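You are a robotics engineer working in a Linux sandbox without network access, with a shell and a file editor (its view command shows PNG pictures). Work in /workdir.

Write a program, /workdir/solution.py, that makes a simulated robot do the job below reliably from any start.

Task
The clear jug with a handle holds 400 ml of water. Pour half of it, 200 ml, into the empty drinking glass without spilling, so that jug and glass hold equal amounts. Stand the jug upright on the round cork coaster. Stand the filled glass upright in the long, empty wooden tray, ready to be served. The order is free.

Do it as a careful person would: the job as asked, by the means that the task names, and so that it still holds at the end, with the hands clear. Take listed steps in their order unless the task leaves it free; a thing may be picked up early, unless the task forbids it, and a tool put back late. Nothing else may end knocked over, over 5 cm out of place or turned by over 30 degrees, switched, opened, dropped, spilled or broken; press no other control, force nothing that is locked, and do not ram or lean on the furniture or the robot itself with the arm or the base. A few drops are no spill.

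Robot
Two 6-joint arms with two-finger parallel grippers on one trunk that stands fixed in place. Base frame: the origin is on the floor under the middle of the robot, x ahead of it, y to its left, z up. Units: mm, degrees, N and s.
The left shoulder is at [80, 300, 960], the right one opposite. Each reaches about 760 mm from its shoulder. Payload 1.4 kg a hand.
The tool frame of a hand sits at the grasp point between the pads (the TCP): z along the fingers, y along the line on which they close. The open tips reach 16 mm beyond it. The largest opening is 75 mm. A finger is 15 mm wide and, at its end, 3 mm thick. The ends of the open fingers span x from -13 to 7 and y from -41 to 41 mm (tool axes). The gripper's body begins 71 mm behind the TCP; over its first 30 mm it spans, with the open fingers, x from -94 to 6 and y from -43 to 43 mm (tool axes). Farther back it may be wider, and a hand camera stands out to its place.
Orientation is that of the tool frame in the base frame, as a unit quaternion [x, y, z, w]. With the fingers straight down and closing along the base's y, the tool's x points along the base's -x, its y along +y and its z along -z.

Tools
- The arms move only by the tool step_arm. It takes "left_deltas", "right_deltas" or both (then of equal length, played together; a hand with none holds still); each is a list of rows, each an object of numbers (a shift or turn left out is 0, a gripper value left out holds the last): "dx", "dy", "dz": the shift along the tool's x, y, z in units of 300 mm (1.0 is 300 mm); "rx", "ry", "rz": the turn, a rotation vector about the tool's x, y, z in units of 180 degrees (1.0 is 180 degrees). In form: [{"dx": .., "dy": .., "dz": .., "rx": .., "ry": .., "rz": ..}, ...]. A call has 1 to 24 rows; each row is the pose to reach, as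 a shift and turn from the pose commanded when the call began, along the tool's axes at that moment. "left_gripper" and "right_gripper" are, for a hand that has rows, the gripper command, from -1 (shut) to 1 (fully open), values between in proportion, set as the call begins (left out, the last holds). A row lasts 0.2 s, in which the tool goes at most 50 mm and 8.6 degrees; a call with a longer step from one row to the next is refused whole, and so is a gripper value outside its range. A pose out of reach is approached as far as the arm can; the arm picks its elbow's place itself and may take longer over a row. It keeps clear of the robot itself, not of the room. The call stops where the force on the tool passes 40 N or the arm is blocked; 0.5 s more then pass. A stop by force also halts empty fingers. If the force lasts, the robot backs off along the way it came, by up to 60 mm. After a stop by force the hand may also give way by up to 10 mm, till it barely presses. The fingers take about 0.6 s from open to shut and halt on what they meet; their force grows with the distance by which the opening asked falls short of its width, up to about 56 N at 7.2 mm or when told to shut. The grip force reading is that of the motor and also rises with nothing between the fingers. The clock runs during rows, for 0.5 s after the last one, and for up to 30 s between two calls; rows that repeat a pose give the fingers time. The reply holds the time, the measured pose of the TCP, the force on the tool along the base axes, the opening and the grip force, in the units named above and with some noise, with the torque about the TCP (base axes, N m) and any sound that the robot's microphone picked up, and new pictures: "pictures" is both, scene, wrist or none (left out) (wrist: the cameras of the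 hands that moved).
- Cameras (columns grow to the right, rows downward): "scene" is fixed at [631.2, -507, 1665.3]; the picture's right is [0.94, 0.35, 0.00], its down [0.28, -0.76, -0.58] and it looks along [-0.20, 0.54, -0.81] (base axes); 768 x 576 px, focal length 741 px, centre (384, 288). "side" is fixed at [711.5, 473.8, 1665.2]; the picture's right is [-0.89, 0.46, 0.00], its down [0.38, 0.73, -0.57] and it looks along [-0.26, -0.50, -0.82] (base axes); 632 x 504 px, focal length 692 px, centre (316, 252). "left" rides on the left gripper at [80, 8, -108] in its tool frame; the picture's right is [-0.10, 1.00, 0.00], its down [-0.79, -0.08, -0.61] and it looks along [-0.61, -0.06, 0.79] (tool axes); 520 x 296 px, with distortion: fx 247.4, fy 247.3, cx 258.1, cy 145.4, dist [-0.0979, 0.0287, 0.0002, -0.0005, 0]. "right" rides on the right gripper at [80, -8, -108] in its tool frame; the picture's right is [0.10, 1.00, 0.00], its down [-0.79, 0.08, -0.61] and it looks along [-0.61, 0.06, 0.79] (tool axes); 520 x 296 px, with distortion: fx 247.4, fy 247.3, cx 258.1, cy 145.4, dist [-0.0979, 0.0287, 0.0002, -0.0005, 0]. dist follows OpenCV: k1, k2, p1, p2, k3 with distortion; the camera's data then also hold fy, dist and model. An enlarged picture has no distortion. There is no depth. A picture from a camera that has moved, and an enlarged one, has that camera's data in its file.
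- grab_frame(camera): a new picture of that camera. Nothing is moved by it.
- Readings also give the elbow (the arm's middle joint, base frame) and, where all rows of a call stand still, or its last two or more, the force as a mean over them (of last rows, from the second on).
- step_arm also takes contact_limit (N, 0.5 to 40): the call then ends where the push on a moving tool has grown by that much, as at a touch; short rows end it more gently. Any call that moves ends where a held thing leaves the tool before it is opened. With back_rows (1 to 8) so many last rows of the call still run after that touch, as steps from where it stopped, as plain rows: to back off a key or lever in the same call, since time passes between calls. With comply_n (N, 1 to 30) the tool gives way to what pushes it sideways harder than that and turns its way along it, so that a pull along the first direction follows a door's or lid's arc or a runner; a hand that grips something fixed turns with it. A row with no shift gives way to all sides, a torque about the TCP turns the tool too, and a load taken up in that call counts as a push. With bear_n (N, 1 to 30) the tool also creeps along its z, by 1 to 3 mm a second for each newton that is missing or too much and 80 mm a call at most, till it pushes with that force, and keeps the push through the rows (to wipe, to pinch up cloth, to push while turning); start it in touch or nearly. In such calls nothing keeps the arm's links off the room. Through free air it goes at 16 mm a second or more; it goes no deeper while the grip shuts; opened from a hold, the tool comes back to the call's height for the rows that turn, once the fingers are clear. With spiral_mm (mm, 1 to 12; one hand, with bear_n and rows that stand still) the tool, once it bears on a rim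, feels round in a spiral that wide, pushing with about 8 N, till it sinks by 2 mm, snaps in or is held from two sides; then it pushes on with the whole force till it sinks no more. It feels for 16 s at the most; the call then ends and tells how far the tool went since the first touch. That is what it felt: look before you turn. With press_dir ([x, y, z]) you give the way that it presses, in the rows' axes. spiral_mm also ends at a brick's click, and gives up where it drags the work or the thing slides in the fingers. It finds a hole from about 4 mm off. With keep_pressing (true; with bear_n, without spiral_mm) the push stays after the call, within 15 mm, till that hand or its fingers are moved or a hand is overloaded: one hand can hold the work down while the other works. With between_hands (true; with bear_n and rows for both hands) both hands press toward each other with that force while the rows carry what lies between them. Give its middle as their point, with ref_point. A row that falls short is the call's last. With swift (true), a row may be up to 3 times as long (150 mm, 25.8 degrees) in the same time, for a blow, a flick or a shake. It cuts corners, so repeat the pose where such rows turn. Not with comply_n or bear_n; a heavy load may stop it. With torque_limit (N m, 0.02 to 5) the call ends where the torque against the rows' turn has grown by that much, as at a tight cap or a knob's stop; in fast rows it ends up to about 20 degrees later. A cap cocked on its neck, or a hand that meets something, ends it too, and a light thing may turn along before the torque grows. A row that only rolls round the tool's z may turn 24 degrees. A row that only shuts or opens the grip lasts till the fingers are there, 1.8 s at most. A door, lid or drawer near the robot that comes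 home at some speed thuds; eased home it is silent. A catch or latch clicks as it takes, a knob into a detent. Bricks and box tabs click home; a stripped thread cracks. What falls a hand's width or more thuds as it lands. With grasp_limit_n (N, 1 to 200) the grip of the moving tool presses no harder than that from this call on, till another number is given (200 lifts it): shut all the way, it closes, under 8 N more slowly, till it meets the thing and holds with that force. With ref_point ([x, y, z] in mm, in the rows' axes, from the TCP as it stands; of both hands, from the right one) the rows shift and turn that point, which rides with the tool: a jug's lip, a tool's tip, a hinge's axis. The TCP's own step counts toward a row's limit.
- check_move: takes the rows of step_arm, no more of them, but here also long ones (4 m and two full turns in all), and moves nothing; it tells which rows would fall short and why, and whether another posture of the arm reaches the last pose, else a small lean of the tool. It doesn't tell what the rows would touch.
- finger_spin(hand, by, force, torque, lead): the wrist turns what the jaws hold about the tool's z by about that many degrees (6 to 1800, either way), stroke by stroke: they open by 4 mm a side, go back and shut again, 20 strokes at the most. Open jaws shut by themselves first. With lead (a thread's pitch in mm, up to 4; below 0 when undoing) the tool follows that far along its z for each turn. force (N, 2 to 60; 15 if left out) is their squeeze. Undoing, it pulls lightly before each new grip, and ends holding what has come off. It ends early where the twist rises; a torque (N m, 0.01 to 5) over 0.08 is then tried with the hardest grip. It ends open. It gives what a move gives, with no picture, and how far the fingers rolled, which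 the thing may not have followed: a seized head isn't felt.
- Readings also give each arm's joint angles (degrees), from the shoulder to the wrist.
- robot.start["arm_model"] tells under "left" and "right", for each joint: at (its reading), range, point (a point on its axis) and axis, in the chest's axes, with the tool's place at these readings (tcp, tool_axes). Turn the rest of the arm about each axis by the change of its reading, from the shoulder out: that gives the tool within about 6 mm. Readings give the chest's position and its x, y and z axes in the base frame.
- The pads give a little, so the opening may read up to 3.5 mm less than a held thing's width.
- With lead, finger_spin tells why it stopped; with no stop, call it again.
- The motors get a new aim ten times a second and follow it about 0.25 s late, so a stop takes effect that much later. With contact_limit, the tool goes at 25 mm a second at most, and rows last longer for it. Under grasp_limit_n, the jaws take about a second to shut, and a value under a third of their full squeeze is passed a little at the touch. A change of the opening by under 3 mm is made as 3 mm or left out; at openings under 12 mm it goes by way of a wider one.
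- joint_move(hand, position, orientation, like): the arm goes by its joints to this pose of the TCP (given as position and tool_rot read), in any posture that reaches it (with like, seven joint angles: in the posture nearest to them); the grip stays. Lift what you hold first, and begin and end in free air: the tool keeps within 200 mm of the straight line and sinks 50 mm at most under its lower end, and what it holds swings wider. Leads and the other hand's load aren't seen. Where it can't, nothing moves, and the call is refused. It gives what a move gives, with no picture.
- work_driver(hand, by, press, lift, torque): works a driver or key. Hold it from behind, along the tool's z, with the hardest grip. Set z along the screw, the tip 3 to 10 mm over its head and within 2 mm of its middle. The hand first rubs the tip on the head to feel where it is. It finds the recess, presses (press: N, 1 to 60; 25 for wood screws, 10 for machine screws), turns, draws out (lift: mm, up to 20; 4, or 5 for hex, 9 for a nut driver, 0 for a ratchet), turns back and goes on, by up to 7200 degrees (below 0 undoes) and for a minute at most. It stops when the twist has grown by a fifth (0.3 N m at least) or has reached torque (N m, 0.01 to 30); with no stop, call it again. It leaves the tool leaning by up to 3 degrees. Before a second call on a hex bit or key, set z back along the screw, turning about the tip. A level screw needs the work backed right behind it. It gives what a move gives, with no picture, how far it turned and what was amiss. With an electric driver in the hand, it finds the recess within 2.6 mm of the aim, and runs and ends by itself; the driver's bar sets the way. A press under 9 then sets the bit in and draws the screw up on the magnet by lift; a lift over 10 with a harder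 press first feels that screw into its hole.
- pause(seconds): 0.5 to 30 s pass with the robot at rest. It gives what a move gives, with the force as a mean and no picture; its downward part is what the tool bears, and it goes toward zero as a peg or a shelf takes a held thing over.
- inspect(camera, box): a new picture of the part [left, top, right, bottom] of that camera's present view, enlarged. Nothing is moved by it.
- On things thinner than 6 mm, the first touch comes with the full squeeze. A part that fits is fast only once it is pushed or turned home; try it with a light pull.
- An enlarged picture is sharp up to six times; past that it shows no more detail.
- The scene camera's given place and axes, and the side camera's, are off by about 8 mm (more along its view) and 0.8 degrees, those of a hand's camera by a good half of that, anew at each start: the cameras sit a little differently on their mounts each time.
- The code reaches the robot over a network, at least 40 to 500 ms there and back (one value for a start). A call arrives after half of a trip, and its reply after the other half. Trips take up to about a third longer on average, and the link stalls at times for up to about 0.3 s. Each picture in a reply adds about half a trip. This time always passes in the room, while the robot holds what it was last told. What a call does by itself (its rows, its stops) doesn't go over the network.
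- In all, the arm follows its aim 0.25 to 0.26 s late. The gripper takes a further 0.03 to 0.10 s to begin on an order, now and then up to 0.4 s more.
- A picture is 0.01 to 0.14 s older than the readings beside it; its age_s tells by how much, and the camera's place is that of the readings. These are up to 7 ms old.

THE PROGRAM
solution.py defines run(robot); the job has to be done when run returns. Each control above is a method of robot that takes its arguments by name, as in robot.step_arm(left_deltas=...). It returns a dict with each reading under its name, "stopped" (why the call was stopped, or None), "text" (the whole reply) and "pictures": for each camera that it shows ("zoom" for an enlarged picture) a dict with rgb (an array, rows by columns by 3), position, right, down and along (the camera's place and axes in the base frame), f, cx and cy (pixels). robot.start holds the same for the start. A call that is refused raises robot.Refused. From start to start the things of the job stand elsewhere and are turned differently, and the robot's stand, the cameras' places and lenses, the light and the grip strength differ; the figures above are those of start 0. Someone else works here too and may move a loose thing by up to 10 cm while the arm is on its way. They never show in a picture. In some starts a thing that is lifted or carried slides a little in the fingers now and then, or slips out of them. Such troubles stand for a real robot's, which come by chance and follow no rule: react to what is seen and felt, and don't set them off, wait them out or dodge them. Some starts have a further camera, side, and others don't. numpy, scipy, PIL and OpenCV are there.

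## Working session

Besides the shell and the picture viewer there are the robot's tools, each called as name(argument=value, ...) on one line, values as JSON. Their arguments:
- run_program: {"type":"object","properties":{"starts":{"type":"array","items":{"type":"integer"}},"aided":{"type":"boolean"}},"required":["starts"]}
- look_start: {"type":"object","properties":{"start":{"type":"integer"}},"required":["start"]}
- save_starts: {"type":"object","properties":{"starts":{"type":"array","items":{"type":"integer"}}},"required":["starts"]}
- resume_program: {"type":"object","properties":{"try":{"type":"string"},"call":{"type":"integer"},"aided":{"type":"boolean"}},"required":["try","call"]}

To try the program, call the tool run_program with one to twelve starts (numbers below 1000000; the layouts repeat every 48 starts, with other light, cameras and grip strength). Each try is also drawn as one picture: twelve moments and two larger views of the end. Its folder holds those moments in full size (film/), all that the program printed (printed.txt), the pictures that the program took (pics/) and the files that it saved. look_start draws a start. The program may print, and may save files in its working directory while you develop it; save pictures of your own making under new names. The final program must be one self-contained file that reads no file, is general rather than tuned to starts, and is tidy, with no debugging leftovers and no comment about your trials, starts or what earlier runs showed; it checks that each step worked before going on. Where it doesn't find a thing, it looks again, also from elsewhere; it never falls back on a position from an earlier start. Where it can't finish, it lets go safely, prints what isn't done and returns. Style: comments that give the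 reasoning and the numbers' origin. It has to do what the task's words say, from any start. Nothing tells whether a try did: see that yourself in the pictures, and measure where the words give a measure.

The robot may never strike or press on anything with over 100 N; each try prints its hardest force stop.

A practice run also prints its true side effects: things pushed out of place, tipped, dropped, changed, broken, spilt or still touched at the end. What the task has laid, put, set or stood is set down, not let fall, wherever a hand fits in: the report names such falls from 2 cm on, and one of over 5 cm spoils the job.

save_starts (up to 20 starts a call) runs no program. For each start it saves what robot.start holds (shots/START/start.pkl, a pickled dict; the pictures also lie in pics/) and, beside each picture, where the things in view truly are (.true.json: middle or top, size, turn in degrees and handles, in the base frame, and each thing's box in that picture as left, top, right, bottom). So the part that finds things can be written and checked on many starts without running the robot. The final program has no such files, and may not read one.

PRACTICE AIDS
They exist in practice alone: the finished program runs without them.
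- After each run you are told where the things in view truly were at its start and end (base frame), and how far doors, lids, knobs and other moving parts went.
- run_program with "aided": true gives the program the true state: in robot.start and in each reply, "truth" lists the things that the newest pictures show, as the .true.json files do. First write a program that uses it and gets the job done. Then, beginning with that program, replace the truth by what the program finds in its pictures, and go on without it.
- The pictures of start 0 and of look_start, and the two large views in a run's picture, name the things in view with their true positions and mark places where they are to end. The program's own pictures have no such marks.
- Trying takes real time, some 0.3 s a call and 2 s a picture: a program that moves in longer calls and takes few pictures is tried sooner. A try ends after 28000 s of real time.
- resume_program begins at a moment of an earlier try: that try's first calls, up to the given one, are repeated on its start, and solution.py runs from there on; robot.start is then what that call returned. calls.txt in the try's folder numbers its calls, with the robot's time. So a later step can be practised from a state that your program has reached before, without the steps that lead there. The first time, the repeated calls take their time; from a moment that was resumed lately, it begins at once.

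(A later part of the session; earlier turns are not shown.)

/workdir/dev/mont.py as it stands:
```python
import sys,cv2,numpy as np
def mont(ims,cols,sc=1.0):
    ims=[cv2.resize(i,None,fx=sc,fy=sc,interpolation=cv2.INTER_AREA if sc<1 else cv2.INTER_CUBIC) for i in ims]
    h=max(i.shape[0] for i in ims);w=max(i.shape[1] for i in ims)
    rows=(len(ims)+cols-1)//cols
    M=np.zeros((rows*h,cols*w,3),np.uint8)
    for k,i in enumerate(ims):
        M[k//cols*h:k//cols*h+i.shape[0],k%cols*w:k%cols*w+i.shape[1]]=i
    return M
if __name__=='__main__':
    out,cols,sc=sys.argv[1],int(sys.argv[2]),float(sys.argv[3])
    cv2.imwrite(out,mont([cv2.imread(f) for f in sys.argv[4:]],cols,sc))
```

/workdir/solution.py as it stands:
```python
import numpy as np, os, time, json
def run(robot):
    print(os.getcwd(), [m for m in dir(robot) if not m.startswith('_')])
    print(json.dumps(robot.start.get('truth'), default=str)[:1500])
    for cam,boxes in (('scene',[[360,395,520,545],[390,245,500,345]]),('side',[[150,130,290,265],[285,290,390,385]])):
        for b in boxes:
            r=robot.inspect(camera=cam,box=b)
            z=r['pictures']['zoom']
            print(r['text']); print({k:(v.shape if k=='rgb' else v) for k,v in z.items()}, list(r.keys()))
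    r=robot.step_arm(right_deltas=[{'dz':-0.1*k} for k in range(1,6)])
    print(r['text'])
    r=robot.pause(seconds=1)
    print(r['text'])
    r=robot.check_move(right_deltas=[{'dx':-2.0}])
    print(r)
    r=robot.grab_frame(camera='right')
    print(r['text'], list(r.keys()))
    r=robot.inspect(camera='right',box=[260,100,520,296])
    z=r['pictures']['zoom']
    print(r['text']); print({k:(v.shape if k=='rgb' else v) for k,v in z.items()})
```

run_program(starts=[0], aided=true)

```text
start 0: the program ran to its end; ended at 5 s after 9 calls; force stops 0; side effects: none; picture: runs/003_start0/film.png
truly, at the start (base frame, mm): water jug middle [555.0, -162.0, 834.0], turned 56.0 degrees; tumbler middle [485.0, 93.0, 796.0], turned -140.0 degrees; coaster top [347.0, -28.0, 756.0], turned -84.0 degrees; string tray top [710.0, 123.0, 754.0], turned -10.0 degrees; practice notebook middle [470.0, 350.0, 758.0], turned -84.0 degrees; pencil middle [440.0, 465.0, 756.0], turned 7.0 degrees; coaster middle [347.0, -28.0, 753.0], turned -84.0 degrees; computer mouse middle [730.0, 295.0, 771.0], turned -80.0 degrees; string tray middle [710.0, 123.0, 770.0], turned -10.0 degrees; mahogany ukulele middle [477.0, 770.0, 789.0], turned -26.0 degrees; desk lamp arm middle [677.0, 355.0, 1181.0], turned to 0.1 degrees (shut -25.0, open 30.0); desk pad middle [594.0, 654.0, 751.0], turned -90.0 degrees
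truly, at the end (base frame, mm): water jug middle [555.0, -162.0, 834.0], turned 56.0 degrees; tumbler middle [485.0, 93.0, 796.0], turned -140.0 degrees; coaster top [347.0, -28.0, 756.0], turned -84.0 degrees; string tray top [710.0, 123.0, 754.0], turned -10.0 degrees; practice notebook middle [470.0, 350.0, 758.0], turned -84.0 degrees; pencil middle [440.0, 465.0, 756.0], turned 7.0 degrees; computer mouse middle [730.0, 295.0, 771.0], turned -80.0 degrees; coaster middle [347.0, -28.0, 753.0], turned -84.0 degrees; string tray middle [710.0, 123.0, 770.0], turned -10.0 degrees; mahogany ukulele middle [477.0, 770.0, 789.0], turned -26.0 degrees; desk lamp arm middle [677.0, 355.0, 1181.0], turned to 0.1 degrees (shut -25.0, open 30.0); desk pad middle [594.0, 654.0, 751.0], turned -90.0 degrees
truly, parts that move: desk lamp arm turns from -25 (shut) to 30 (open) degrees: 0.1 at the start, 0.1 to 0.1 on the way, 0.1 at the end
, 959.9]
chest axes: [[1.0, 0.0, 0.0], [0.0, 1.0, 0.0], [0.0, 0.0, 1.0]]
{'stopped': None, 'text': 'right hand would fall short: row 1 (row 1: joint 4 at its end (1 is at the shoulder); short by 595.0 mm and 0.0 degrees; no clear posture reaches the last pose from here)', 'right hand would fall short': 'row 1 (row 1: joint 4 at its end (1 is at the shoulder); short by 595.0 mm and 0.0 degrees; no clear posture reaches the last pose from here)', 'truth': [{'name': 'water jug', 'centre': [555.0, -162.0, 834.0], 'size': [140.0, 95.0, 168.0], 'yaw': 56.0, 'tilt': 0, 'foot_top_z': [750.0, 918.0], 'handles': [[591.0, -109.0, 857.0]]}, {'name': 'tumbler', 'centre': [485.0, 93.0, 796.0], 'size': [80.0, 78.0, 92.0], 'yaw': -140.0, 'tilt': 0, 'foot_top_z': [750.0, 842.0]}, {'name': 'coaster', 'top': [347.0, -28.0, 756.0], 'size': [80.0, 80.0], 'yaw':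 -84.0}, {'name': 'string tray', 'top': [710.0, 123.0, 754.0], 'size': [242.0, 122.0], 'yaw': -10.0}, {'name': 'practice notebook', 'centre': [470.0, 350.0, 758.0], 'size': [155.0, 210.0, 13.0], 'yaw': -84.0, 'tilt': 0, 'foot_top_z': [752.0, 765.0]}, {'name': 'pencil', 'centre': [440.0, 465.0, 756.0], 'size': [172.0, 8.0, 8.0], 'yaw': 7.0, 'tilt': 0, 'foot_top_z': [752.0, 760.0]}, {'name': 'computer mouse', 'centre': [730.0, 295.0, 771.0], 'size': [63.0, 112.0, 38.0], 'yaw': -80.0, 'tilt': 0, 'foot_top_z': [752.0, 790.0]}, {'name': 'coaster', 'centre': [347.0, -28.0, 753.0], 'size': [100.0, 100.0, 6.0], 'yaw': -84.0, 'tilt': 0, 'foot_top_z': [750.0, 756.0]}, {'name': 'string tray', 'centre': [710.0, 123.0, 770.0], 'size': [250.0, 130.0, 40.0], 'yaw': -10.0, 'tilt': 0, 'foot_top_z': [750.0, 790.0]}, {'name': 'mahogany ukulele', 'centre': [477.0, 770.0, 789.0], 'size': [202.0, 597.0, 73.0], 'yaw': -26.0, 'tilt': 0, 'foot_top_z': [752.0, 825.0]}, {'name': 'desk lamp arm', 'centre': [677.0, 355.0, 1181.0], 'moves': 'turns', 'axis': [-0.78, -0.62, 0.0], 'pivot': [945.0, 10.0, 1110.0], 'now': 0.1, 'shut_open': [-25.0, 30.0]}, {'name': 'desk pad', 'centre': [594.0, 654.0, 751.0], 'size': [809.0, 581.0, 2.0], 'yaw': -90.0, 'tilt': 0, 'foot_top_z': [750.0, 752.0]}], 'pictures': {}}
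taken ['stopped', 'text', 'taken', 'truth', 'pictures']
1.38 times; it has an f, cx and cy of its own
{'position': array([ 315. , -308.9, 1115.7]), 'right': array([-0.0928,  0.9957, -0.0069]), 'down': array([0.792 , 0.0779, 0.6055]), 'along': array([ 0.6035,  0.0506, -0.7958]), 'f': 341.5, 'cx': 118.9, 'cy': 68.2, 'age_s': 0.022, 'rgb': (295, 520, 3)}
```

```bash
cd /workdir; ls -R runs/003_start0 | head -50; cut -c1-600 runs/003_start0/printed.txt | head -70; cat runs/003_start0/calls.txt
```

```text
runs/003_start0:
calls.txt
film
film.png
pics
printed.txt
solution.py

runs/003_start0/film:
00_0s.png
01_0s.png
02_0s.png
03_0s.png
04_0s.png
05_0s.png
06_5s.png
07_5s.png
08_5s.png
09_5s.png
10_5s.png
11_5s.png

runs/003_start0/pics:
000_left.json
000_left.png
000_right.json
000_right.png
000_scene.json
000_scene.png
000_side.json
000_side.png
001_zoom.json
001_zoom.png
002_zoom.json
002_zoom.png
003_zoom.json
003_zoom.png
004_zoom.json
004_zoom.png
008_right.json
008_right.png
009_zoom.json
009_zoom.png
/workdir/runs/003_start0 ['Refused', 'start']
[{"name": "water jug", "centre": [555.0, -162.0, 834.0], "size": [140.0, 95.0, 168.0], "yaw": 56.0, "tilt": 0, "foot_top_z": [750.0, 918.0], "handles": [[591.0, -109.0, 857.0]]}, {"name": "tumbler", "centre": [485.0, 93.0, 796.0], "size": [80.0, 78.0, 92.0], "yaw": -140.0, "tilt": 0, "foot_top_z": [750.0, 842.0]}, {"name": "coaster", "top": [347.0, -28.0, 756.0], "size": [80.0, 80.0], "yaw": -84.0}, {"name": "string tray", "top": [710.0, 123.0, 754.0], "size": [242.0, 122.0], "yaw": -10.0}, {"name": "practice notebook", "centre": [470.0, 350.0, 758.0], "size": [155.0, 210.0, 13.0], "yaw": -84.
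3.84 times; it has an f, cx and cy of its own
{'position': array([ 631.2, -507. , 1665.3]), 'right': array([0.9375, 0.348 , 0.    ]), 'down': array([ 0.2832, -0.7629, -0.5811]), 'along': array([-0.2022,  0.5448, -0.8138]), 'f': 2844.2, 'cx': 169.0, 'cy': -410.9, 'age_s': 0.038, 'rgb': (576, 768, 3)} ['stopped', 'text', '3.84 times; it has an f, cx and cy of its own', 'truth', 'pictures']
5.76 times; it has an f, cx and cy of its own
{'position': array([ 631.2, -507. , 1665.3]), 'right': array([0.9375, 0.348 , 0.    ]), 'down': array([ 0.2832, -0.7629, -0.5811]), 'along': array([-0.2022,  0.5448, -0.8138]), 'f': 4266.3, 'cx': 32.6, 'cy': 247.7, 'age_s': 0.028, 'rgb': (576, 768, 3)} ['stopped', 'text', '5.76 times; it has an f, cx and cy of its own', 'truth', 'pictures']
3.73 times; it has an f, cx and cy of its own
{'position': array([ 711.5,  473.8, 1665.2]), 'right': array([-0.8873,  0.4612,  0.    ]), 'down': array([ 0.3798,  0.7308, -0.5671]), 'along': array([-0.2615, -0.5032, -0.8236]), 'f': 2584.8, 'cx': 674.4, 'cy': 455.5, 'age_s': 0.013, 'rgb': (504, 632, 3)} ['stopped', 'text', '3.73 times; it has an f, cx and cy of its own', 'truth', 'pictures']
5.31 times; it has an f, cx and cy of its own
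{'position': array([ 711.5,  473.8, 1665.2]), 'right': array([-0.8873,  0.4612,  0.    ]), 'down': array([ 0.3798,  0.7308, -0.5671]), 'along': array([-0.2615, -0.5032, -0.8236]), 'f': 3673.2, 'cx': 201.9, 'cy': -201.6, 'age_s': 0.026, 'rgb': (504, 632, 3)} ['stopped', 'text', '5.31 times; it has an f, cx and cy of its own', 'truth', 'pictures']
clock: 2.3
left_position: [398.0, 303.0, 885.5]
left_tool_rot: [0.0, 1.0, 0.004, 0.003]
left_wrist_force: [0.0, 0.2, 0.4]
left_ft_torque: [0.01, 0.0, 0.03]
left_opening: 74.9
left_gripper_force: 0.1
left_joint angles: [-0.3, 26.7, 0.0, 93.1, 59.9, 90.4, -0.3]
left_elbow: [198.9, 301.1, 1196.0]
right_position: [394.6, -302.1, 1007.0]
right_tool_rot: [0.002, 1.0, -0.004, -0.004]
right_wrist_force: [-0.7, -0.4, -2.7]
right_ft_torque: [0.01, -0.05, 0.01]
right_opening: 74.9
right_gripper_force: 0.1
right_joint angles: [-0.2, 25.3, 0.0, 67.4, 87.8, 90.4, 0.1]
right_elbow: [193.0, -300.0, 1198.8]
right hand out of reach, approached as far as the arm can: row 5 (row 5: joint 4 at its end (1 is at the shoulder); short by 23.0 mm and 0.0 degrees)
right joints allow a turn about the tool's z of: [120.0, -120.0]
chest position: [0.0, -0.1, 959.9]
chest axes: [[1.0, 0.0, 0.0], [0.0, 1.0, 0.0], [0.0, 0.0, 1.0]]
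clock: 4.0
left_position: [398.0, 303.0, 885.5]
left_tool_rot: [0.0, 1.0, 0.004, 0.003]
left_wrist_force: [-0.6, -0.5, -0.2]
left_mean force: [0.07, 0.13, -0.21]
left_ft_torque: [0.02, 0.0, 0.0]
left_opening: 74.9
left_gripper_force: 0.1
left_joint angles: [-0.3, 26.7, 0.0, 93.1, 59.9, 90.4, -0.3]
left_elbow: [198.9, 301.1, 1196.0]
right_position: [394.7, -302.1, 1007.0]
right_tool_rot: [0.002, 1.0, -0.004, -0.004]
right_wrist_force: [-0.1, 0.3, -1.8]
right_mean force: [-1.48, -0.37, -1.83]
right_ft_torque: [0.05, 0.03, -0.01]
right_opening: 74.9
right_gripper_force: 0.1
right_joint angles: [-0.2, 25.3, 0.0, 67.4, 87.7, 90.4, 0.1]
right_elbow: [193.0, -300.0, 1198.8]
chest position: [0.0, -0.1, 959.9]
chest axes: [[1.0, 0.0, 0.0], [0.0, 1.0, 0.0], [0.0, 0.0, 1.0]]
{'stopped': None, 'text': 'right hand would fall short: row 1 (row 1: joint 4 at its end (1 is at the shoulder); short by 595.0 mm and 0.0 degrees; no clear posture reaches the last pose from here)', 'right hand would fall short': 'row 1 (row 1: joint 4 at its end (1 is at the shoulder); short by 595.0 mm and 0.0 degrees; no clear posture reaches the last pose from here)', 'truth': [{'name': 'water jug', 'centre': [555.0, -162.0, 834.0], 'size': [140.0, 95.0, 168.0], 'yaw': 56.0, 'tilt': 0, 'foot_top_z': [750.0, 918.0], 'handles': [[591.0, -109.0, 857.0]]}, {'name': 'tumbler', 'centre': [485.0
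taken ['stopped', 'text', 'taken', 'truth', 'pictures']
1.38 times; it has an f, cx and cy of its own
{'position': array([ 315. , -308.9, 1115.7]), 'right': array([-0.0928,  0.9957, -0.0069]), 'down': array([0.792 , 0.0779, 0.6055]), 'along': array([ 0.6035,  0.0506, -0.7958]), 'f': 341.5, 'cx': 118.9, 'cy': 68.2, 'age_s': 0.022, 'rgb': (295, 520, 3)}
1 0.1 s inspect
2 0.3 s inspect
3 0.5 s inspect
4 0.6 s inspect
5 2.3 s step_arm
6 4.0 s pause
7 4.1 s check_move
8 4.2 s grab_frame
9 4.4 s inspect
```

```bash
cd /workdir; python3 dev/mont.py view/m1.png 2 1.0 runs/003_start0/pics/00{1,2,3,4}_zoom.png
```

```text
(no output)
```

View /workdir/view/m1.png

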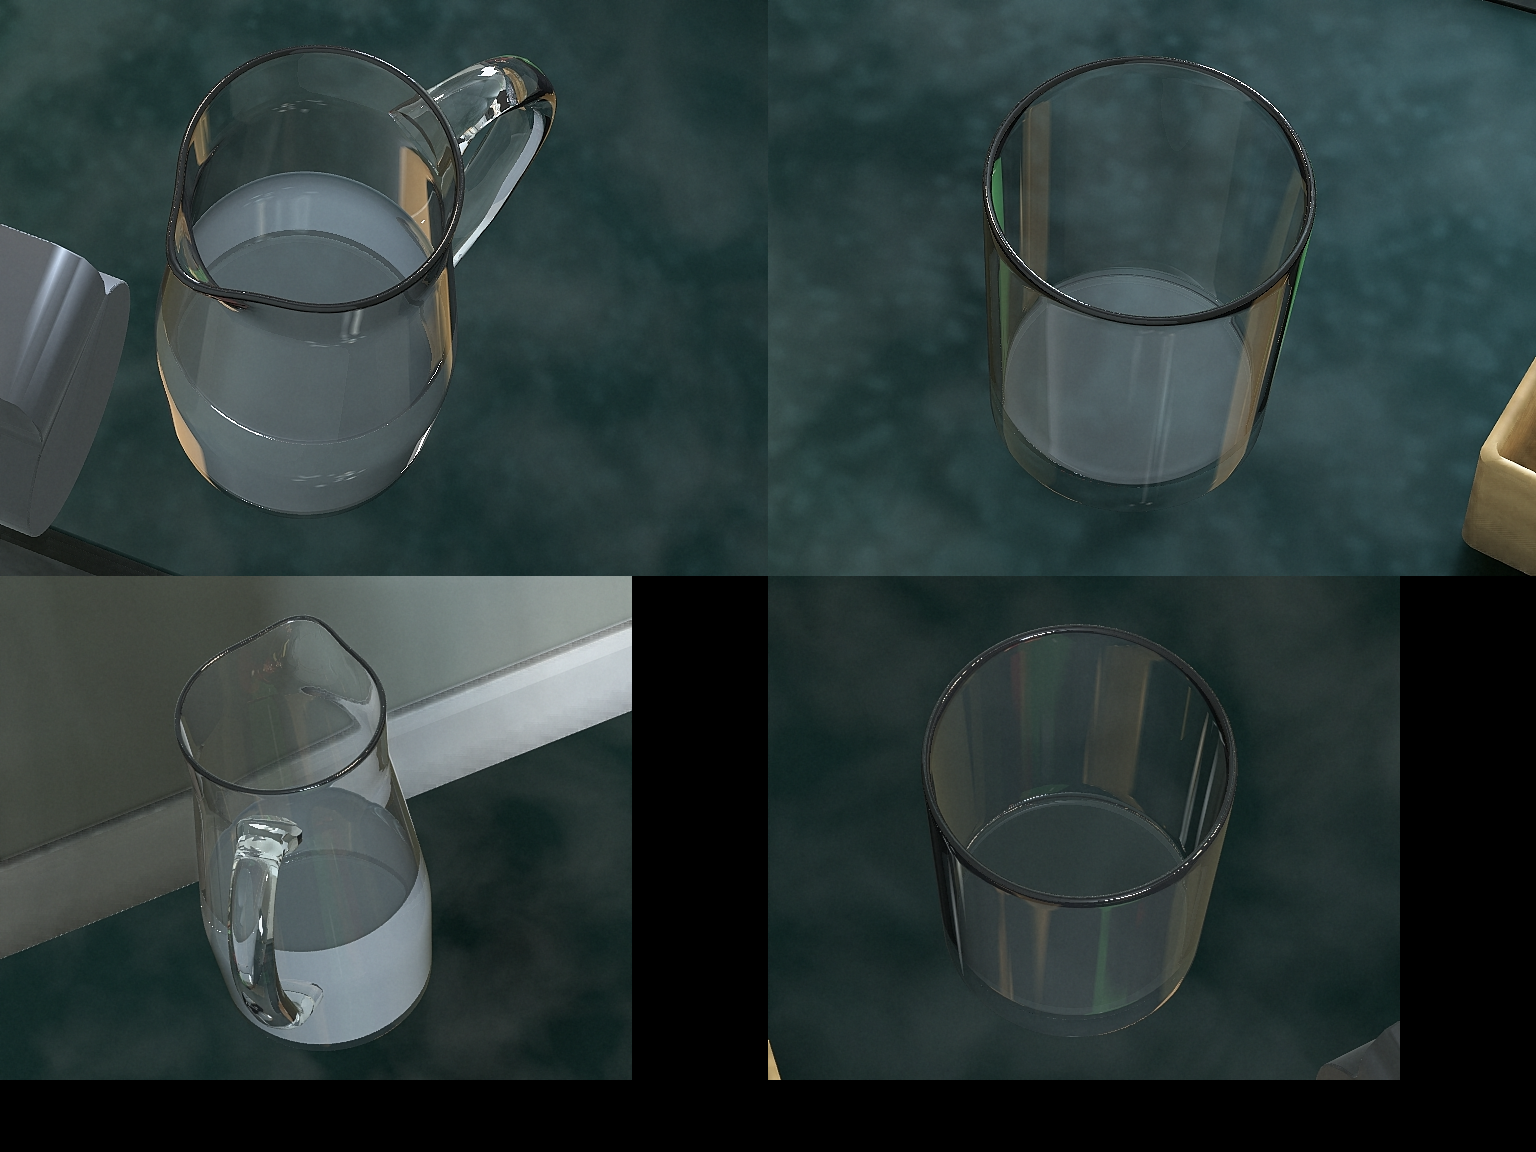

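```bash
cd /workdir; cat > dev/base.py <<'E'
import numpy as np, cv2, time, json, pickle
from scipy.spatial.transform import Rotation as Rot

def rotv(v): return cv2.Rodrigues(np.asarray(v,float))[0]
def logr(R): return Rot.from_matrix(R).as_rotvec()
def rz(d): return rotv([0,0,np.radians(d)])
def ry(d): return rotv([0,np.radians(d),0])
def rx(d): return rotv([np.radians(d),0,0])
def pose(R,p):
    T=np.eye(4);T[:3,:3]=R;T[:3,3]=p;return T
def inv(T): return pose(T[:3,:3].T,-T[:3,:3].T@T[:3,3])
def tool(yaw,pitch,roll=0):
    """tool z heading yaw, pitched down by pitch, rolled"""
    return rz(yaw)@ry(90+pitch)@rz(roll)
IDX=[0,1,3,4,5,6]
class Kin:
    def __init__(s,start,side):
        m=start['arm_model'][side]
        C=np.array(start['chest axes'],float).T;c=np.array(start['chest position'],float)
        s.q0=np.array(m['at'])[IDX];s.lim=np.array(m['range'])[IDX]
        s.pt=np.array(m['point'])[IDX]@C.T+c;s.ax=np.array(m['axis'])[IDX]@C.T
        s.ax/=np.linalg.norm(s.ax,axis=1)[:,None]
        R=Rot.from_matrix(C@np.array(m['tool_axes']).T).as_matrix()
        s.T0=pose(R,C@np.array(m['tcp'])+c)
    def chain(s,q):
        R=np.eye(3);t=np.zeros(3);P=[];A=[]
        for a,p,d in zip(s.ax,s.pt,np.radians(np.asarray(q)-s.q0)):
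            P.append(R@p+t);A.append(R@a)
            Ri=rotv(a*d);t=t+R@(p-Ri@p);R=R@Ri
        return pose(R,t)@s.T0,np.array(P),np.array(A)
    def fk(s,q): return s.chain(q)[0]
    def ik(s,T,q,it=40):
        q=np.array(q,float)
        for _ in range(it):
            F,P,A=s.chain(q)
            e=np.r_[T[:3,3]-F[:3,3],200*cv2.Rodrigues(T[:3,:3]@F[:3,:3].T)[0].ravel()]
            n=np.linalg.norm(e)
            if n<0.3: break
            J=np.vstack([np.cross(A,F[:3,3]-P).T,200*A.T])
            dq=np.degrees(J.T@np.linalg.solve(J@J.T+(4+n)*np.eye(6),e))
            dq*=min(1,25/np.abs(dq).max())
            q=np.clip(q+dq,s.lim[:,0],s.lim[:,1])
        return q,n
    def margin(s,q): return np.minimum(q-s.lim[:,0],s.lim[:,1]-q)
class Bot:
    def __init__(s,robot):
        s.robot=robot;s.r=dict(robot.start);s.kin={h:Kin(robot.start,h) for h in('left','right')}
    def upd(s,r): s.r.update(r);return r
    def T(s,h): return pose(Rot.from_quat(s.r[h+'_tool_rot']).as_matrix(),s.r[h+'_position'])
    def q(s,h): return np.array(s.r[h+'_joint angles'])[IDX]
    def rows(s,h,Ts,T0=None):
        T0=s.T(h) if T0 is None else T0
        out=[]
        for T in Ts:
            D=inv(T0)@T;v=np.degrees(logr(D[:3,:3]))/180;p=D[:3,3]/300
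            out.append(dict(zip(('dx','dy','dz','rx','ry','rz'),map(float,np.r_[p,v]))))
        return out
    def follow(s,h,Ts,**kw):
        T0=s.T(h)
        for k in range(0,len(Ts),24):
            r=s.upd(s.robot.step_arm(**{h+'_deltas':s.rows(h,Ts[k:k+24],T0)},**kw));T0=Ts[min(k+23,len(Ts)-1)]
            if r['stopped']: print('STOP',r['stopped']);break
        return r
    def line(s,T0,T1,mm=35,deg=7):
        v=logr(T1[:3,:3]@T0[:3,:3].T);d=T1[:3,3]-T0[:3,3]
        n=max(1,int(np.ceil(max(np.linalg.norm(d)/mm,np.degrees(np.linalg.norm(v))/deg))))
        return [pose(rotv(v*k/n)@T0[:3,:3],T0[:3,3]+d*k/n) for k in range(1,n+1)]
    def go(s,h,T,mm=35,deg=7,fix=0,**kw):
        r=s.follow(h,s.line(s.T(h),T,mm,deg),**kw)
        for _ in range(fix): r=s.follow(h,s.line(s.T(h),T,mm,deg),**kw)
        D=inv(T)@s.T(h)
        print('go',h,'err',np.round(s.T(h)[:3,3]-T[:3,3],1),np.round(np.degrees(logr(D[:3,:3])),1),'q',s.q(h),'F',s.r[h+'_wrist_force'],s.r[h+'_ft_torque'],'op',s.r[h+'_opening'],[l for l in r['text'].split('\n') if 'reach' in l or 'sound' in l])
        return r
    def grip(s,h,mm,**kw):
        return s.upd(s.robot.step_arm(**{h+'_deltas':[{}],h+'_gripper':float(np.clip(mm/37.5-1,-1,1))},**kw))
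def project(p,X):
    d=np.asarray(X,float)-p['position'];z=d@p['along'];x=d@p['right']/z;y=d@p['down']/z
    if 'dist' in p:
        k1,k2,p1,p2,k3=p['dist'];r2=x*x+y*y;k=1+k1*r2+k2*r2*r2+k3*r2**3
        x,y=x*k+2*p1*x*y+p2*(r2+2*x*x),y*k+p1*(r2+2*y*y)+2*p2*x*y
    return np.stack([p['cx']+p['f']*x,p['cy']+p.get('fy',p['f'])*y],-1)
def truth(r,name):
    for t in r.get('truth',[]):
        if t['name']==name and 'centre' in t: return t
def boxof(p,X,pad=0):
    u=project(p,X);h,w=p['rgb'].shape[:2]
    return [int(max(0,u[:,0].min()-pad)),int(max(0,u[:,1].min()-pad)),int(min(w,u[:,0].max()+pad)),int(min(h,u[:,1].max()+pad))]
def cube(c,r,h): return np.array([[c[0]+a*r,c[1]+b*r,c[2]+d*h] for a in(-1,1) for b in(-1,1) for d in(-1,1)])
E
cat > dev/ws.py <<'E'
import sys;sys.path.insert(0,'dev')
from base import *
st=pickle.load(open('shots/0/start.pkl','rb'))
K=Kin(st,'right')
print(K.fk([-0.2,25.3,67.4,87.8,90.4,0.1]).round(2))
print(tool(0,90).round(2))
for pitch in (0,20,40,60,75,90):
  for z in (830,860,900,1000):
    ok=[]
    for x in range(150,850,10):
        q,e=K.ik(pose(tool(0,pitch),[x,-300,z]),K.q0)
        if e<1 and K.margin(q).min()>3: ok.append(x)
    print(pitch,z,(min(ok),max(ok)) if ok else None)
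E
python3 dev/ws.py
```

```text
[[-1.00000e+00  1.00000e-02 -1.00000e-02  3.94260e+02]
 [ 1.00000e-02  1.00000e+00 -1.00000e-02 -3.02360e+02]
 [ 1.00000e-02 -1.00000e-02 -1.00000e+00  1.00702e+03]
 [ 0.00000e+00  0.00000e+00  0.00000e+00  1.00000e+00]]
[[-1.  0.  0.]
 [ 0.  1.  0.]
 [-0.  0. -1.]]
0 830 (620, 830)
0 860 (600, 830)
0 900 (550, 830)
0 1000 (380, 830)
20 830 (390, 800)
20 860 (390, 800)
20 900 (370, 800)
20 1000 (240, 780)
40 830 (320, 750)
40 860 (280, 740)
40 900 (210, 730)
40 1000 (150, 700)
60 830 (150, 660)
60 860 (150, 660)
60 900 (150, 650)
60 1000 (150, 600)
75 830 (150, 600)
75 860 (150, 590)
75 900 (150, 580)
75 1000 (150, 520)
90 830 (150, 530)
90 860 (150, 520)
90 900 (150, 500)
90 1000 (180, 390)
```

```bash
cd /workdir; cat > dev/e1.py <<'E'
def campose(h,target,yaw,pitch,dist,z):
    R=tool(yaw,pitch);c=np.array([target[0]-dist*np.cos(np.radians(yaw)),target[1]-dist*np.sin(np.radians(yaw)),z])
    return pose(R,c-R@np.array([80,8 if h=='left' else -8,-108]))
def run(robot):
    b=Bot(robot)
    J=truth(robot.start,'water jug');G=truth(robot.start,'tumbler')
    for cam in('scene','side'):
        p=robot.start['pictures'][cam]
        robot.inspect(camera=cam,box=boxof(p,cube(J['centre'],70,85)))
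        robot.inspect(camera=cam,box=boxof(p,cube(G['centre'],45,48)))
    T=campose('right',J['centre'],5,42,260,850)
    b.go('right',pose(T[:3,:3],T[:3,3]+[0,0,60]))
    b.go('right',T,fix=1)
    r=robot.grab_frame(camera='right');p=r['pictures']['right']
    robot.inspect(camera='right',box=boxof(p,cube(J['centre'],75,90)))
    robot.inspect(camera='right',box=boxof(p,cube(J['handles'][0],25,55),8))
    T=campose('left',G['centre'],-29,45,220,815)
    b.go('left',pose(T[:3,:3],T[:3,3]+[0,0,80]))
    b.go('left',T,fix=1)
    r=robot.grab_frame(camera='left');p=r['pictures']['left']
    robot.inspect(camera='left',box=boxof(p,cube(G['centre'],45,50),8))
    robot.grab_frame(camera='scene');robot.grab_frame(camera='side')
E
cat dev/base.py dev/e1.py > solution.py
```

```text
(no output)
```

run_program(starts=[17], aided=true)

```text
start 17: the program ran to its end; ended at 9 s after 17 calls; force stops 0; side effects: none; picture: runs/004_start17/film.png
truly, at the start (base frame, mm): water jug middle [607.0, -222.0, 834.0], turned 95.0 degrees; tumbler middle [472.0, 74.0, 796.0], turned 171.0 degrees; coaster top [392.0, -106.0, 756.0], turned -113.0 degrees; string tray top [691.0, 91.0, 754.0], turned 1.0 degrees; practice notebook middle [470.0, 300.0, 758.0], turned -84.0 degrees; pencil middle [440.0, 415.0, 756.0], turned 7.0 degrees; coaster middle [392.0, -106.0, 753.0], turned -113.0 degrees; mahogany ukulele middle [477.0, 720.0, 789.0], turned -26.0 degrees; computer mouse middle [730.0, 245.0, 771.0], turned -80.0 degrees; string tray middle [691.0, 91.0, 770.0], turned 1.0 degrees; desk pad middle [594.0, 604.0, 751.0], turned -90.0 degrees; desk lamp arm middle [677.0, 305.0, 1181.0], turned to 0.1 degrees (shut -25.0, open 30.0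); mahogany ukulele a string middle [496.0, 719.0, 818.0], slid to 0.0 (shut 0.0, open 3.0); keyboard middle [755.0, 515.0, 765.0], turned -86.0 degrees; mahogany ukulele e string middle [486.0, 724.0, 818.0], slid to 0.0 (shut 0.0, open 3.0); mahogany ukulele c string middle [476.0, 729.0, 818.0], slid to 0.0 (shut 0.0, open 3.0)
truly, at the end (base frame, mm): water jug middle [607.0, -222.0, 834.0], turned 95.0 degrees; tumbler middle [472.0, 74.0, 796.0], turned 171.0 degrees; coaster top [392.0, -106.0, 756.0], turned -113.0 degrees; string tray top [691.0, 91.0, 754.0], turned 1.0 degrees; coaster middle [392.0, -106.0, 753.0], turned -113.0 degrees; practice notebook middle [470.0, 300.0, 758.0], turned -84.0 degrees; pencil middle [440.0, 415.0, 756.0], turned 7.0 degrees; string tray middle [691.0, 91.0, 770.0], turned 1.0 degrees; computer mouse middle [730.0, 245.0, 771.0], turned -80.0 degrees
truly, parts that move: desk lamp arm turns from -25 (shut) to 30 (open) degrees: 0.1 at the start, 0.1 to 0.1 on the way, 0.1 at the end; mahogany ukulele a string slides from 0 (shut) to 3 (open) mm: 0 at the start, 0 to 0 on the way, 0 at the end; mahogany ukulele e string slides from 0 (shut) to 3 (open) mm: 0 at the start, 0 to 0 on the way, 0 at the end; mahogany ukulele c string slides from 0 (shut) to 3 (open) mm: 0 at the start, 0 to 0 on the way, 0 at the end
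go right err [ 0.6 -0.5 -2.1] [-0.3  0.9  0. ] q [ 11.3   9.9 124.6  -1.5  94.3   4.3] F [4.4, 0.9, 0.2] [0.04, 0.1, 0.02] op 75.1 []
go right err [ 0.9 -0.2  0.4] [ 0.2 -0.5 -0.1] q [ 11.7  18.2 131.4 -17.9  95.3   4.4] F [-0.6, -0.9, 0.5] [0.04, -0.01, 0.01] op 75.1 []
go left err [ 0.6 -0.2 -2.1] [ 0.1  0.5 -0.3] q [ 30.1   4.9 134.7  -4.1  90.8   1.1] F [5.1, -1.9, -0.1] [0.0, 0.12, 0.0] op 75.1 []
go left err [-0.5  0.3 -1. ] [-0.2 -0.1  0.1] q [ 30.3  19.7 141.9 -26.7  91.1   0.9] F [0.4, 0.3, 2.4] [0.03, 0.07, 0.07] op 75.1 []
```

```bash
cd /workdir; ls runs/004_start17/pics/*.png; cd runs/004_start17/pics; python3 /workdir/dev/mont.py /workdir/view/m1.png 2 1.6 008_right.png 009_zoom.png 010_zoom.png 014_left.png 015_zoom.png
```

```text
runs/004_start17/pics/000_left.png
runs/004_start17/pics/000_right.png
runs/004_start17/pics/000_scene.png
runs/004_start17/pics/000_side.png
runs/004_start17/pics/001_zoom.png
runs/004_start17/pics/002_zoom.png
runs/004_start17/pics/003_zoom.png
runs/004_start17/pics/004_zoom.png
runs/004_start17/pics/008_right.png
runs/004_start17/pics/009_zoom.png
runs/004_start17/pics/010_zoom.png
runs/004_start17/pics/015_left.png
runs/004_start17/pics/016_zoom.png
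runs/004_start17/pics/017_scene.png
runs/004_start17/pics/018_side.png[ WARN:0@0.023] global loadsave.cpp:275 findDecoder imread_('014_left.png'): can't open/read file: check file path/integrity
[ WARN:0@0.023] global loadsave.cpp:275 findDecoder imread_('015_zoom.png'): can't open/read file: check file path/integrity
Traceback (most recent call last):
  File "/workdir/dev/mont.py", line 12, in <module>
    cv2.imwrite(out,mont([cv2.imread(f) for f in sys.argv[4:]],cols,sc))
                    ~~~~^^^^^^^^^^^^^^^^^^^^^^^^^^^^^^^^^^^^^^^^^^^^^^^
  File "/workdir/dev/mont.py", line 3, in mont
    ims=[cv2.resize(i,None,fx=sc,fy=sc,interpolation=cv2.INTER_AREA if sc<1 else cv2.INTER_CUBIC) for i in ims]
         ~~~~~~~~~~^^^^^^^^^^^^^^^^^^^^^^^^^^^^^^^^^^^^^^^^^^^^^^^^^^^^^^^^^^^^^^^^^^^^^^^^^^^^^^
cv2.error: OpenCV(4.12.0) /io/opencv/modules/imgproc/src/resize.cpp:4208: error: (-215:Assertion failed) !ssize.empty() in function 'resize'
```

View /workdir/view/m1.png

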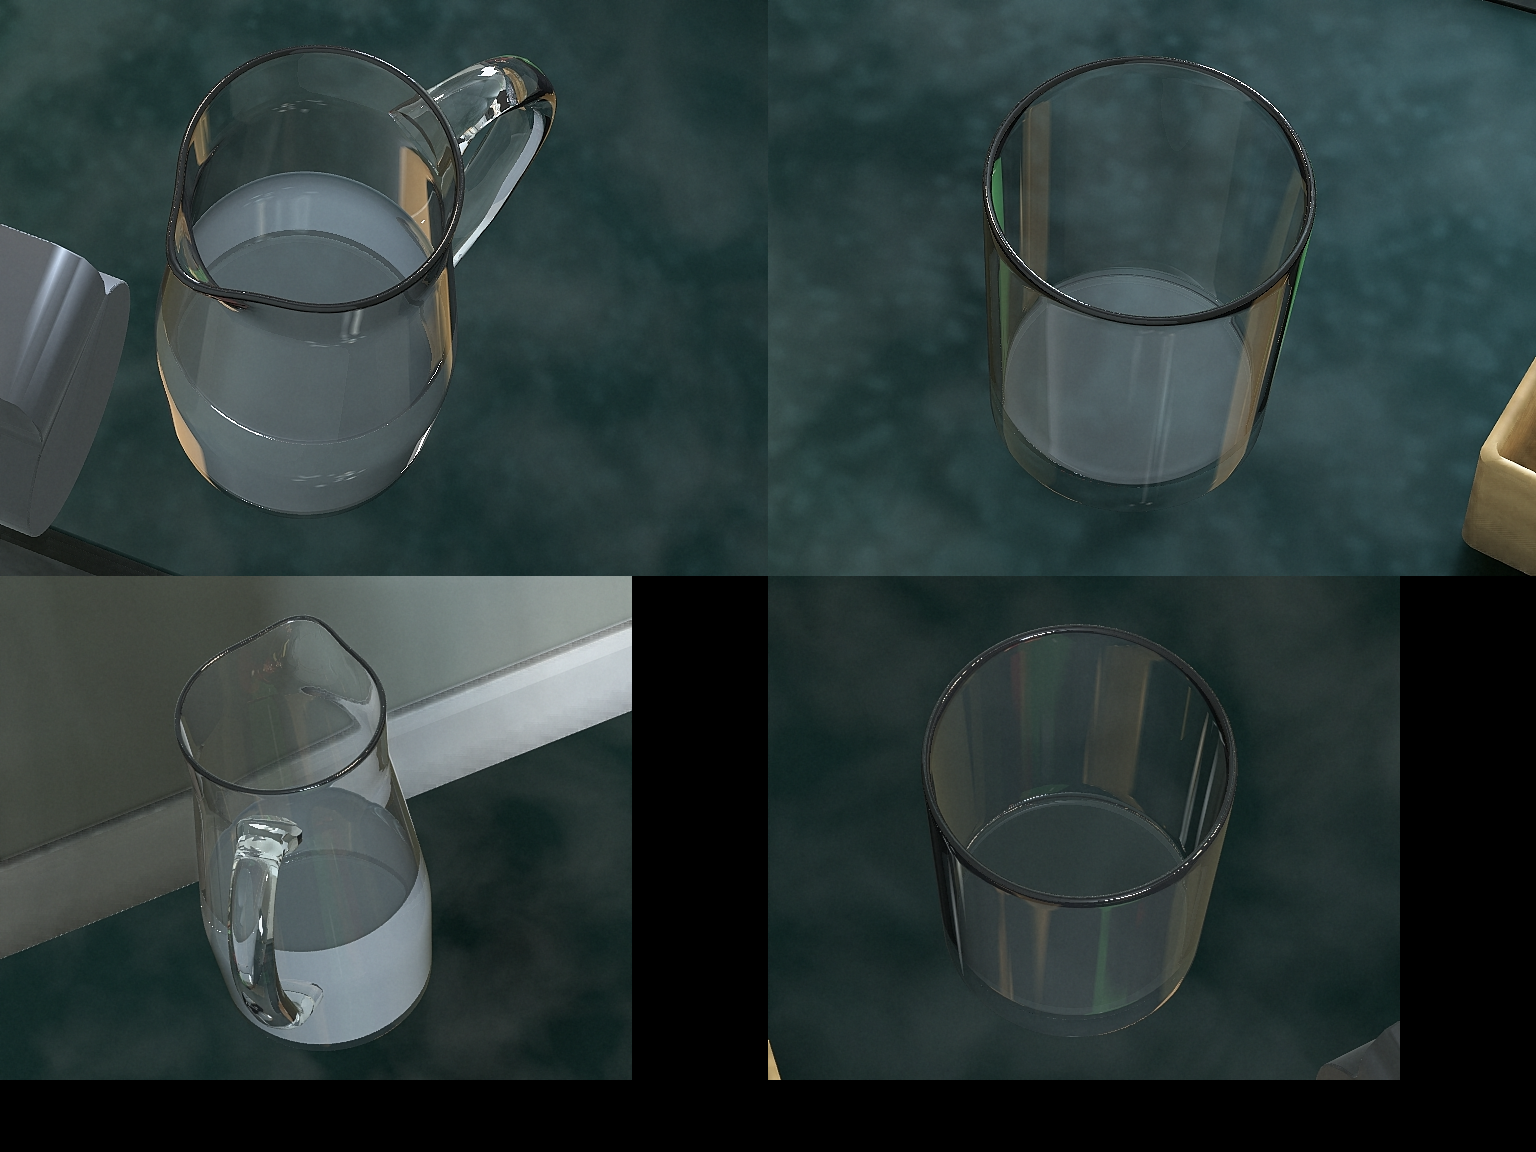

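```bash
cd /workdir/runs/004_start17/pics; python3 /workdir/dev/mont.py /workdir/view/m2.png 2 1.4 008_right.png 009_zoom.png 015_left.png 016_zoom.png && python3 -c "
import cv2;i=cv2.imread('/workdir/view/m2.png');cv2.imwrite('/workdir/view/m2.png',i[::-1,::-1])"
```

```text
(no output)
```

View /workdir/view/m2.png

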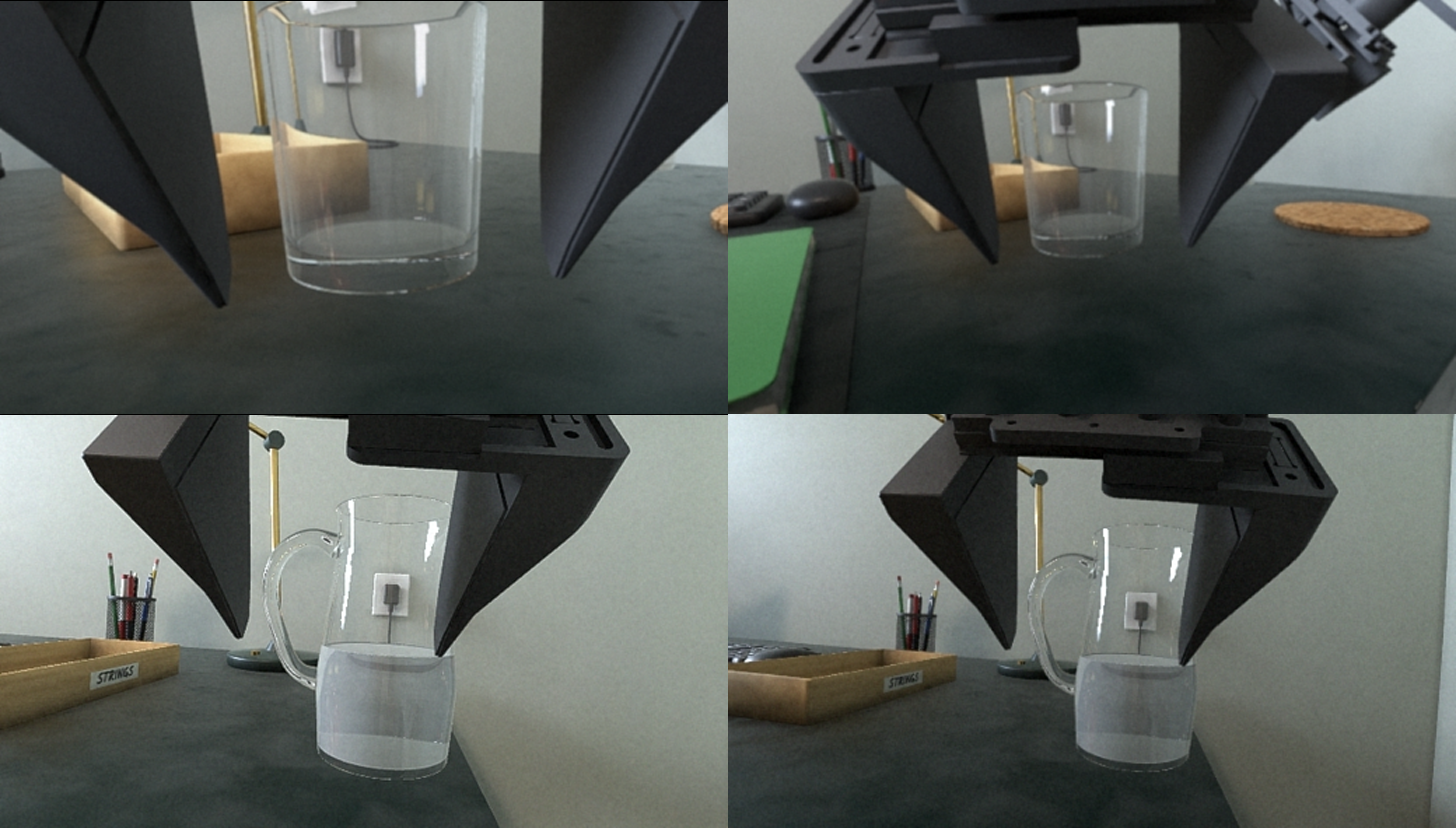

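```bash
cd /workdir; cat >> dev/base.py <<'E'
def loadpic(f):
    p=json.load(open(f[:-4]+'.json'));p={k:(np.array(v,float) if isinstance(v,list) else v) for k,v in p.items()}
    p['rgb']=cv2.imread(f)[:,:,::-1].copy();return p
def plane_view(p,O,U,V,ur,vr,s):
    u=np.arange(ur[0],ur[1],1/s);v=np.arange(vr[1],vr[0],-1/s)
    X=np.asarray(O,float)+u[None,:,None]*np.asarray(U,float)+v[:,None,None]*np.asarray(V,float)
    m=project(p,X).astype(np.float32)-0.5
    return cv2.remap(p['rgb'],m[...,0],m[...,1],cv2.INTER_CUBIC)
def grid(im,ur,vr,s,step=10):
    im=im.copy()
    for a in range(int(np.ceil(ur[0]/step))*step,ur[1],step):
        for b in range(int(np.ceil(vr[0]/step))*step,vr[1],step):
            cv2.circle(im,(int((a-ur[0])*s),int((vr[1]-b)*s)),1,(255,0,0) if a%50==0 or b%50==0 else (255,255,0),-1)
        if a%20==0: cv2.putText(im,str(a),(int((a-ur[0])*s)-10,12),0,0.4,(255,255,0))
    for b in range(int(np.ceil(vr[0]/20))*20,vr[1],20): cv2.putText(im,str(b),(0,int((vr[1]-b)*s)+4),0,0.4,(255,255,0))
    return im
def save(f,im): cv2.imwrite(f,np.ascontiguousarray(im[:,:,::-1]))
E
cat > dev/t1.py <<'E'
import sys;sys.path.insert(0,'dev')
from base import *
from mont import mont
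p=loadpic('runs/004_start17/pics/009_zoom.png')
h=rz(95)[:,0]
O=np.array([607,-222,750])-17.5*h
print(p)
# turn the camera so that hand-picked points fit
from scipy.optimize import least_squares
def cv(u,v): return np.array([520-u/1.4,(828-v)/1.4])
side=np.cross([0,0,1],h)
def turned(p,w):
    R=rotv(w);q=dict(p)
    for k in('right','down','along'): q[k]=R@p[k]
    return q
pts=np.array([O+[0,0,168]+side*39,O+side*43]);px=np.array([cv(396,494),cv(382,779)])
r=least_squares(lambda w:np.r_[(project(turned(p,w),pts)-px).ravel(),w*5],np.zeros(3));print(np.degrees(r.x),r.fun)
a=grid(plane_view(turned(p,r.x),O,h,[0,0,1],(-70,110),(-20,185),4.5),(-70,110),(-20,185),4.5)
p=loadpic('runs/004_start17/pics/016_zoom.png');O=np.array([472,74,750.]);d=O-p['position'];d[2]=0;d/=np.linalg.norm(d);h=np.cross([0,0,1],d)
def cv(u,v): return np.array([520-u/1.4,(414-v)/1.4])
pts=np.array([O+[0,0,92]+d*39,O-d*35]);px=np.array([cv(372,24),cv(384,295)])
r=least_squares(lambda w:np.r_[(project(turned(p,w),pts)-px).ravel(),w*5],np.zeros(3));print(np.degrees(r.x),r.fun)
b=grid(plane_view(turned(p,r.x),O,h,[0,0,1],(-50,50),(-20,100),7),(-50,50),(-20,100),7)
save('view/m1.png',mont([a,b],2))
E
python3 dev/t1.py | tail -2
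```

```text
[0.51427971 4.62073663 2.45171239] [-0.04649054 -1.43291476  0.07024388  1.54523039  0.04487937  0.40323534
  0.21395227]
```

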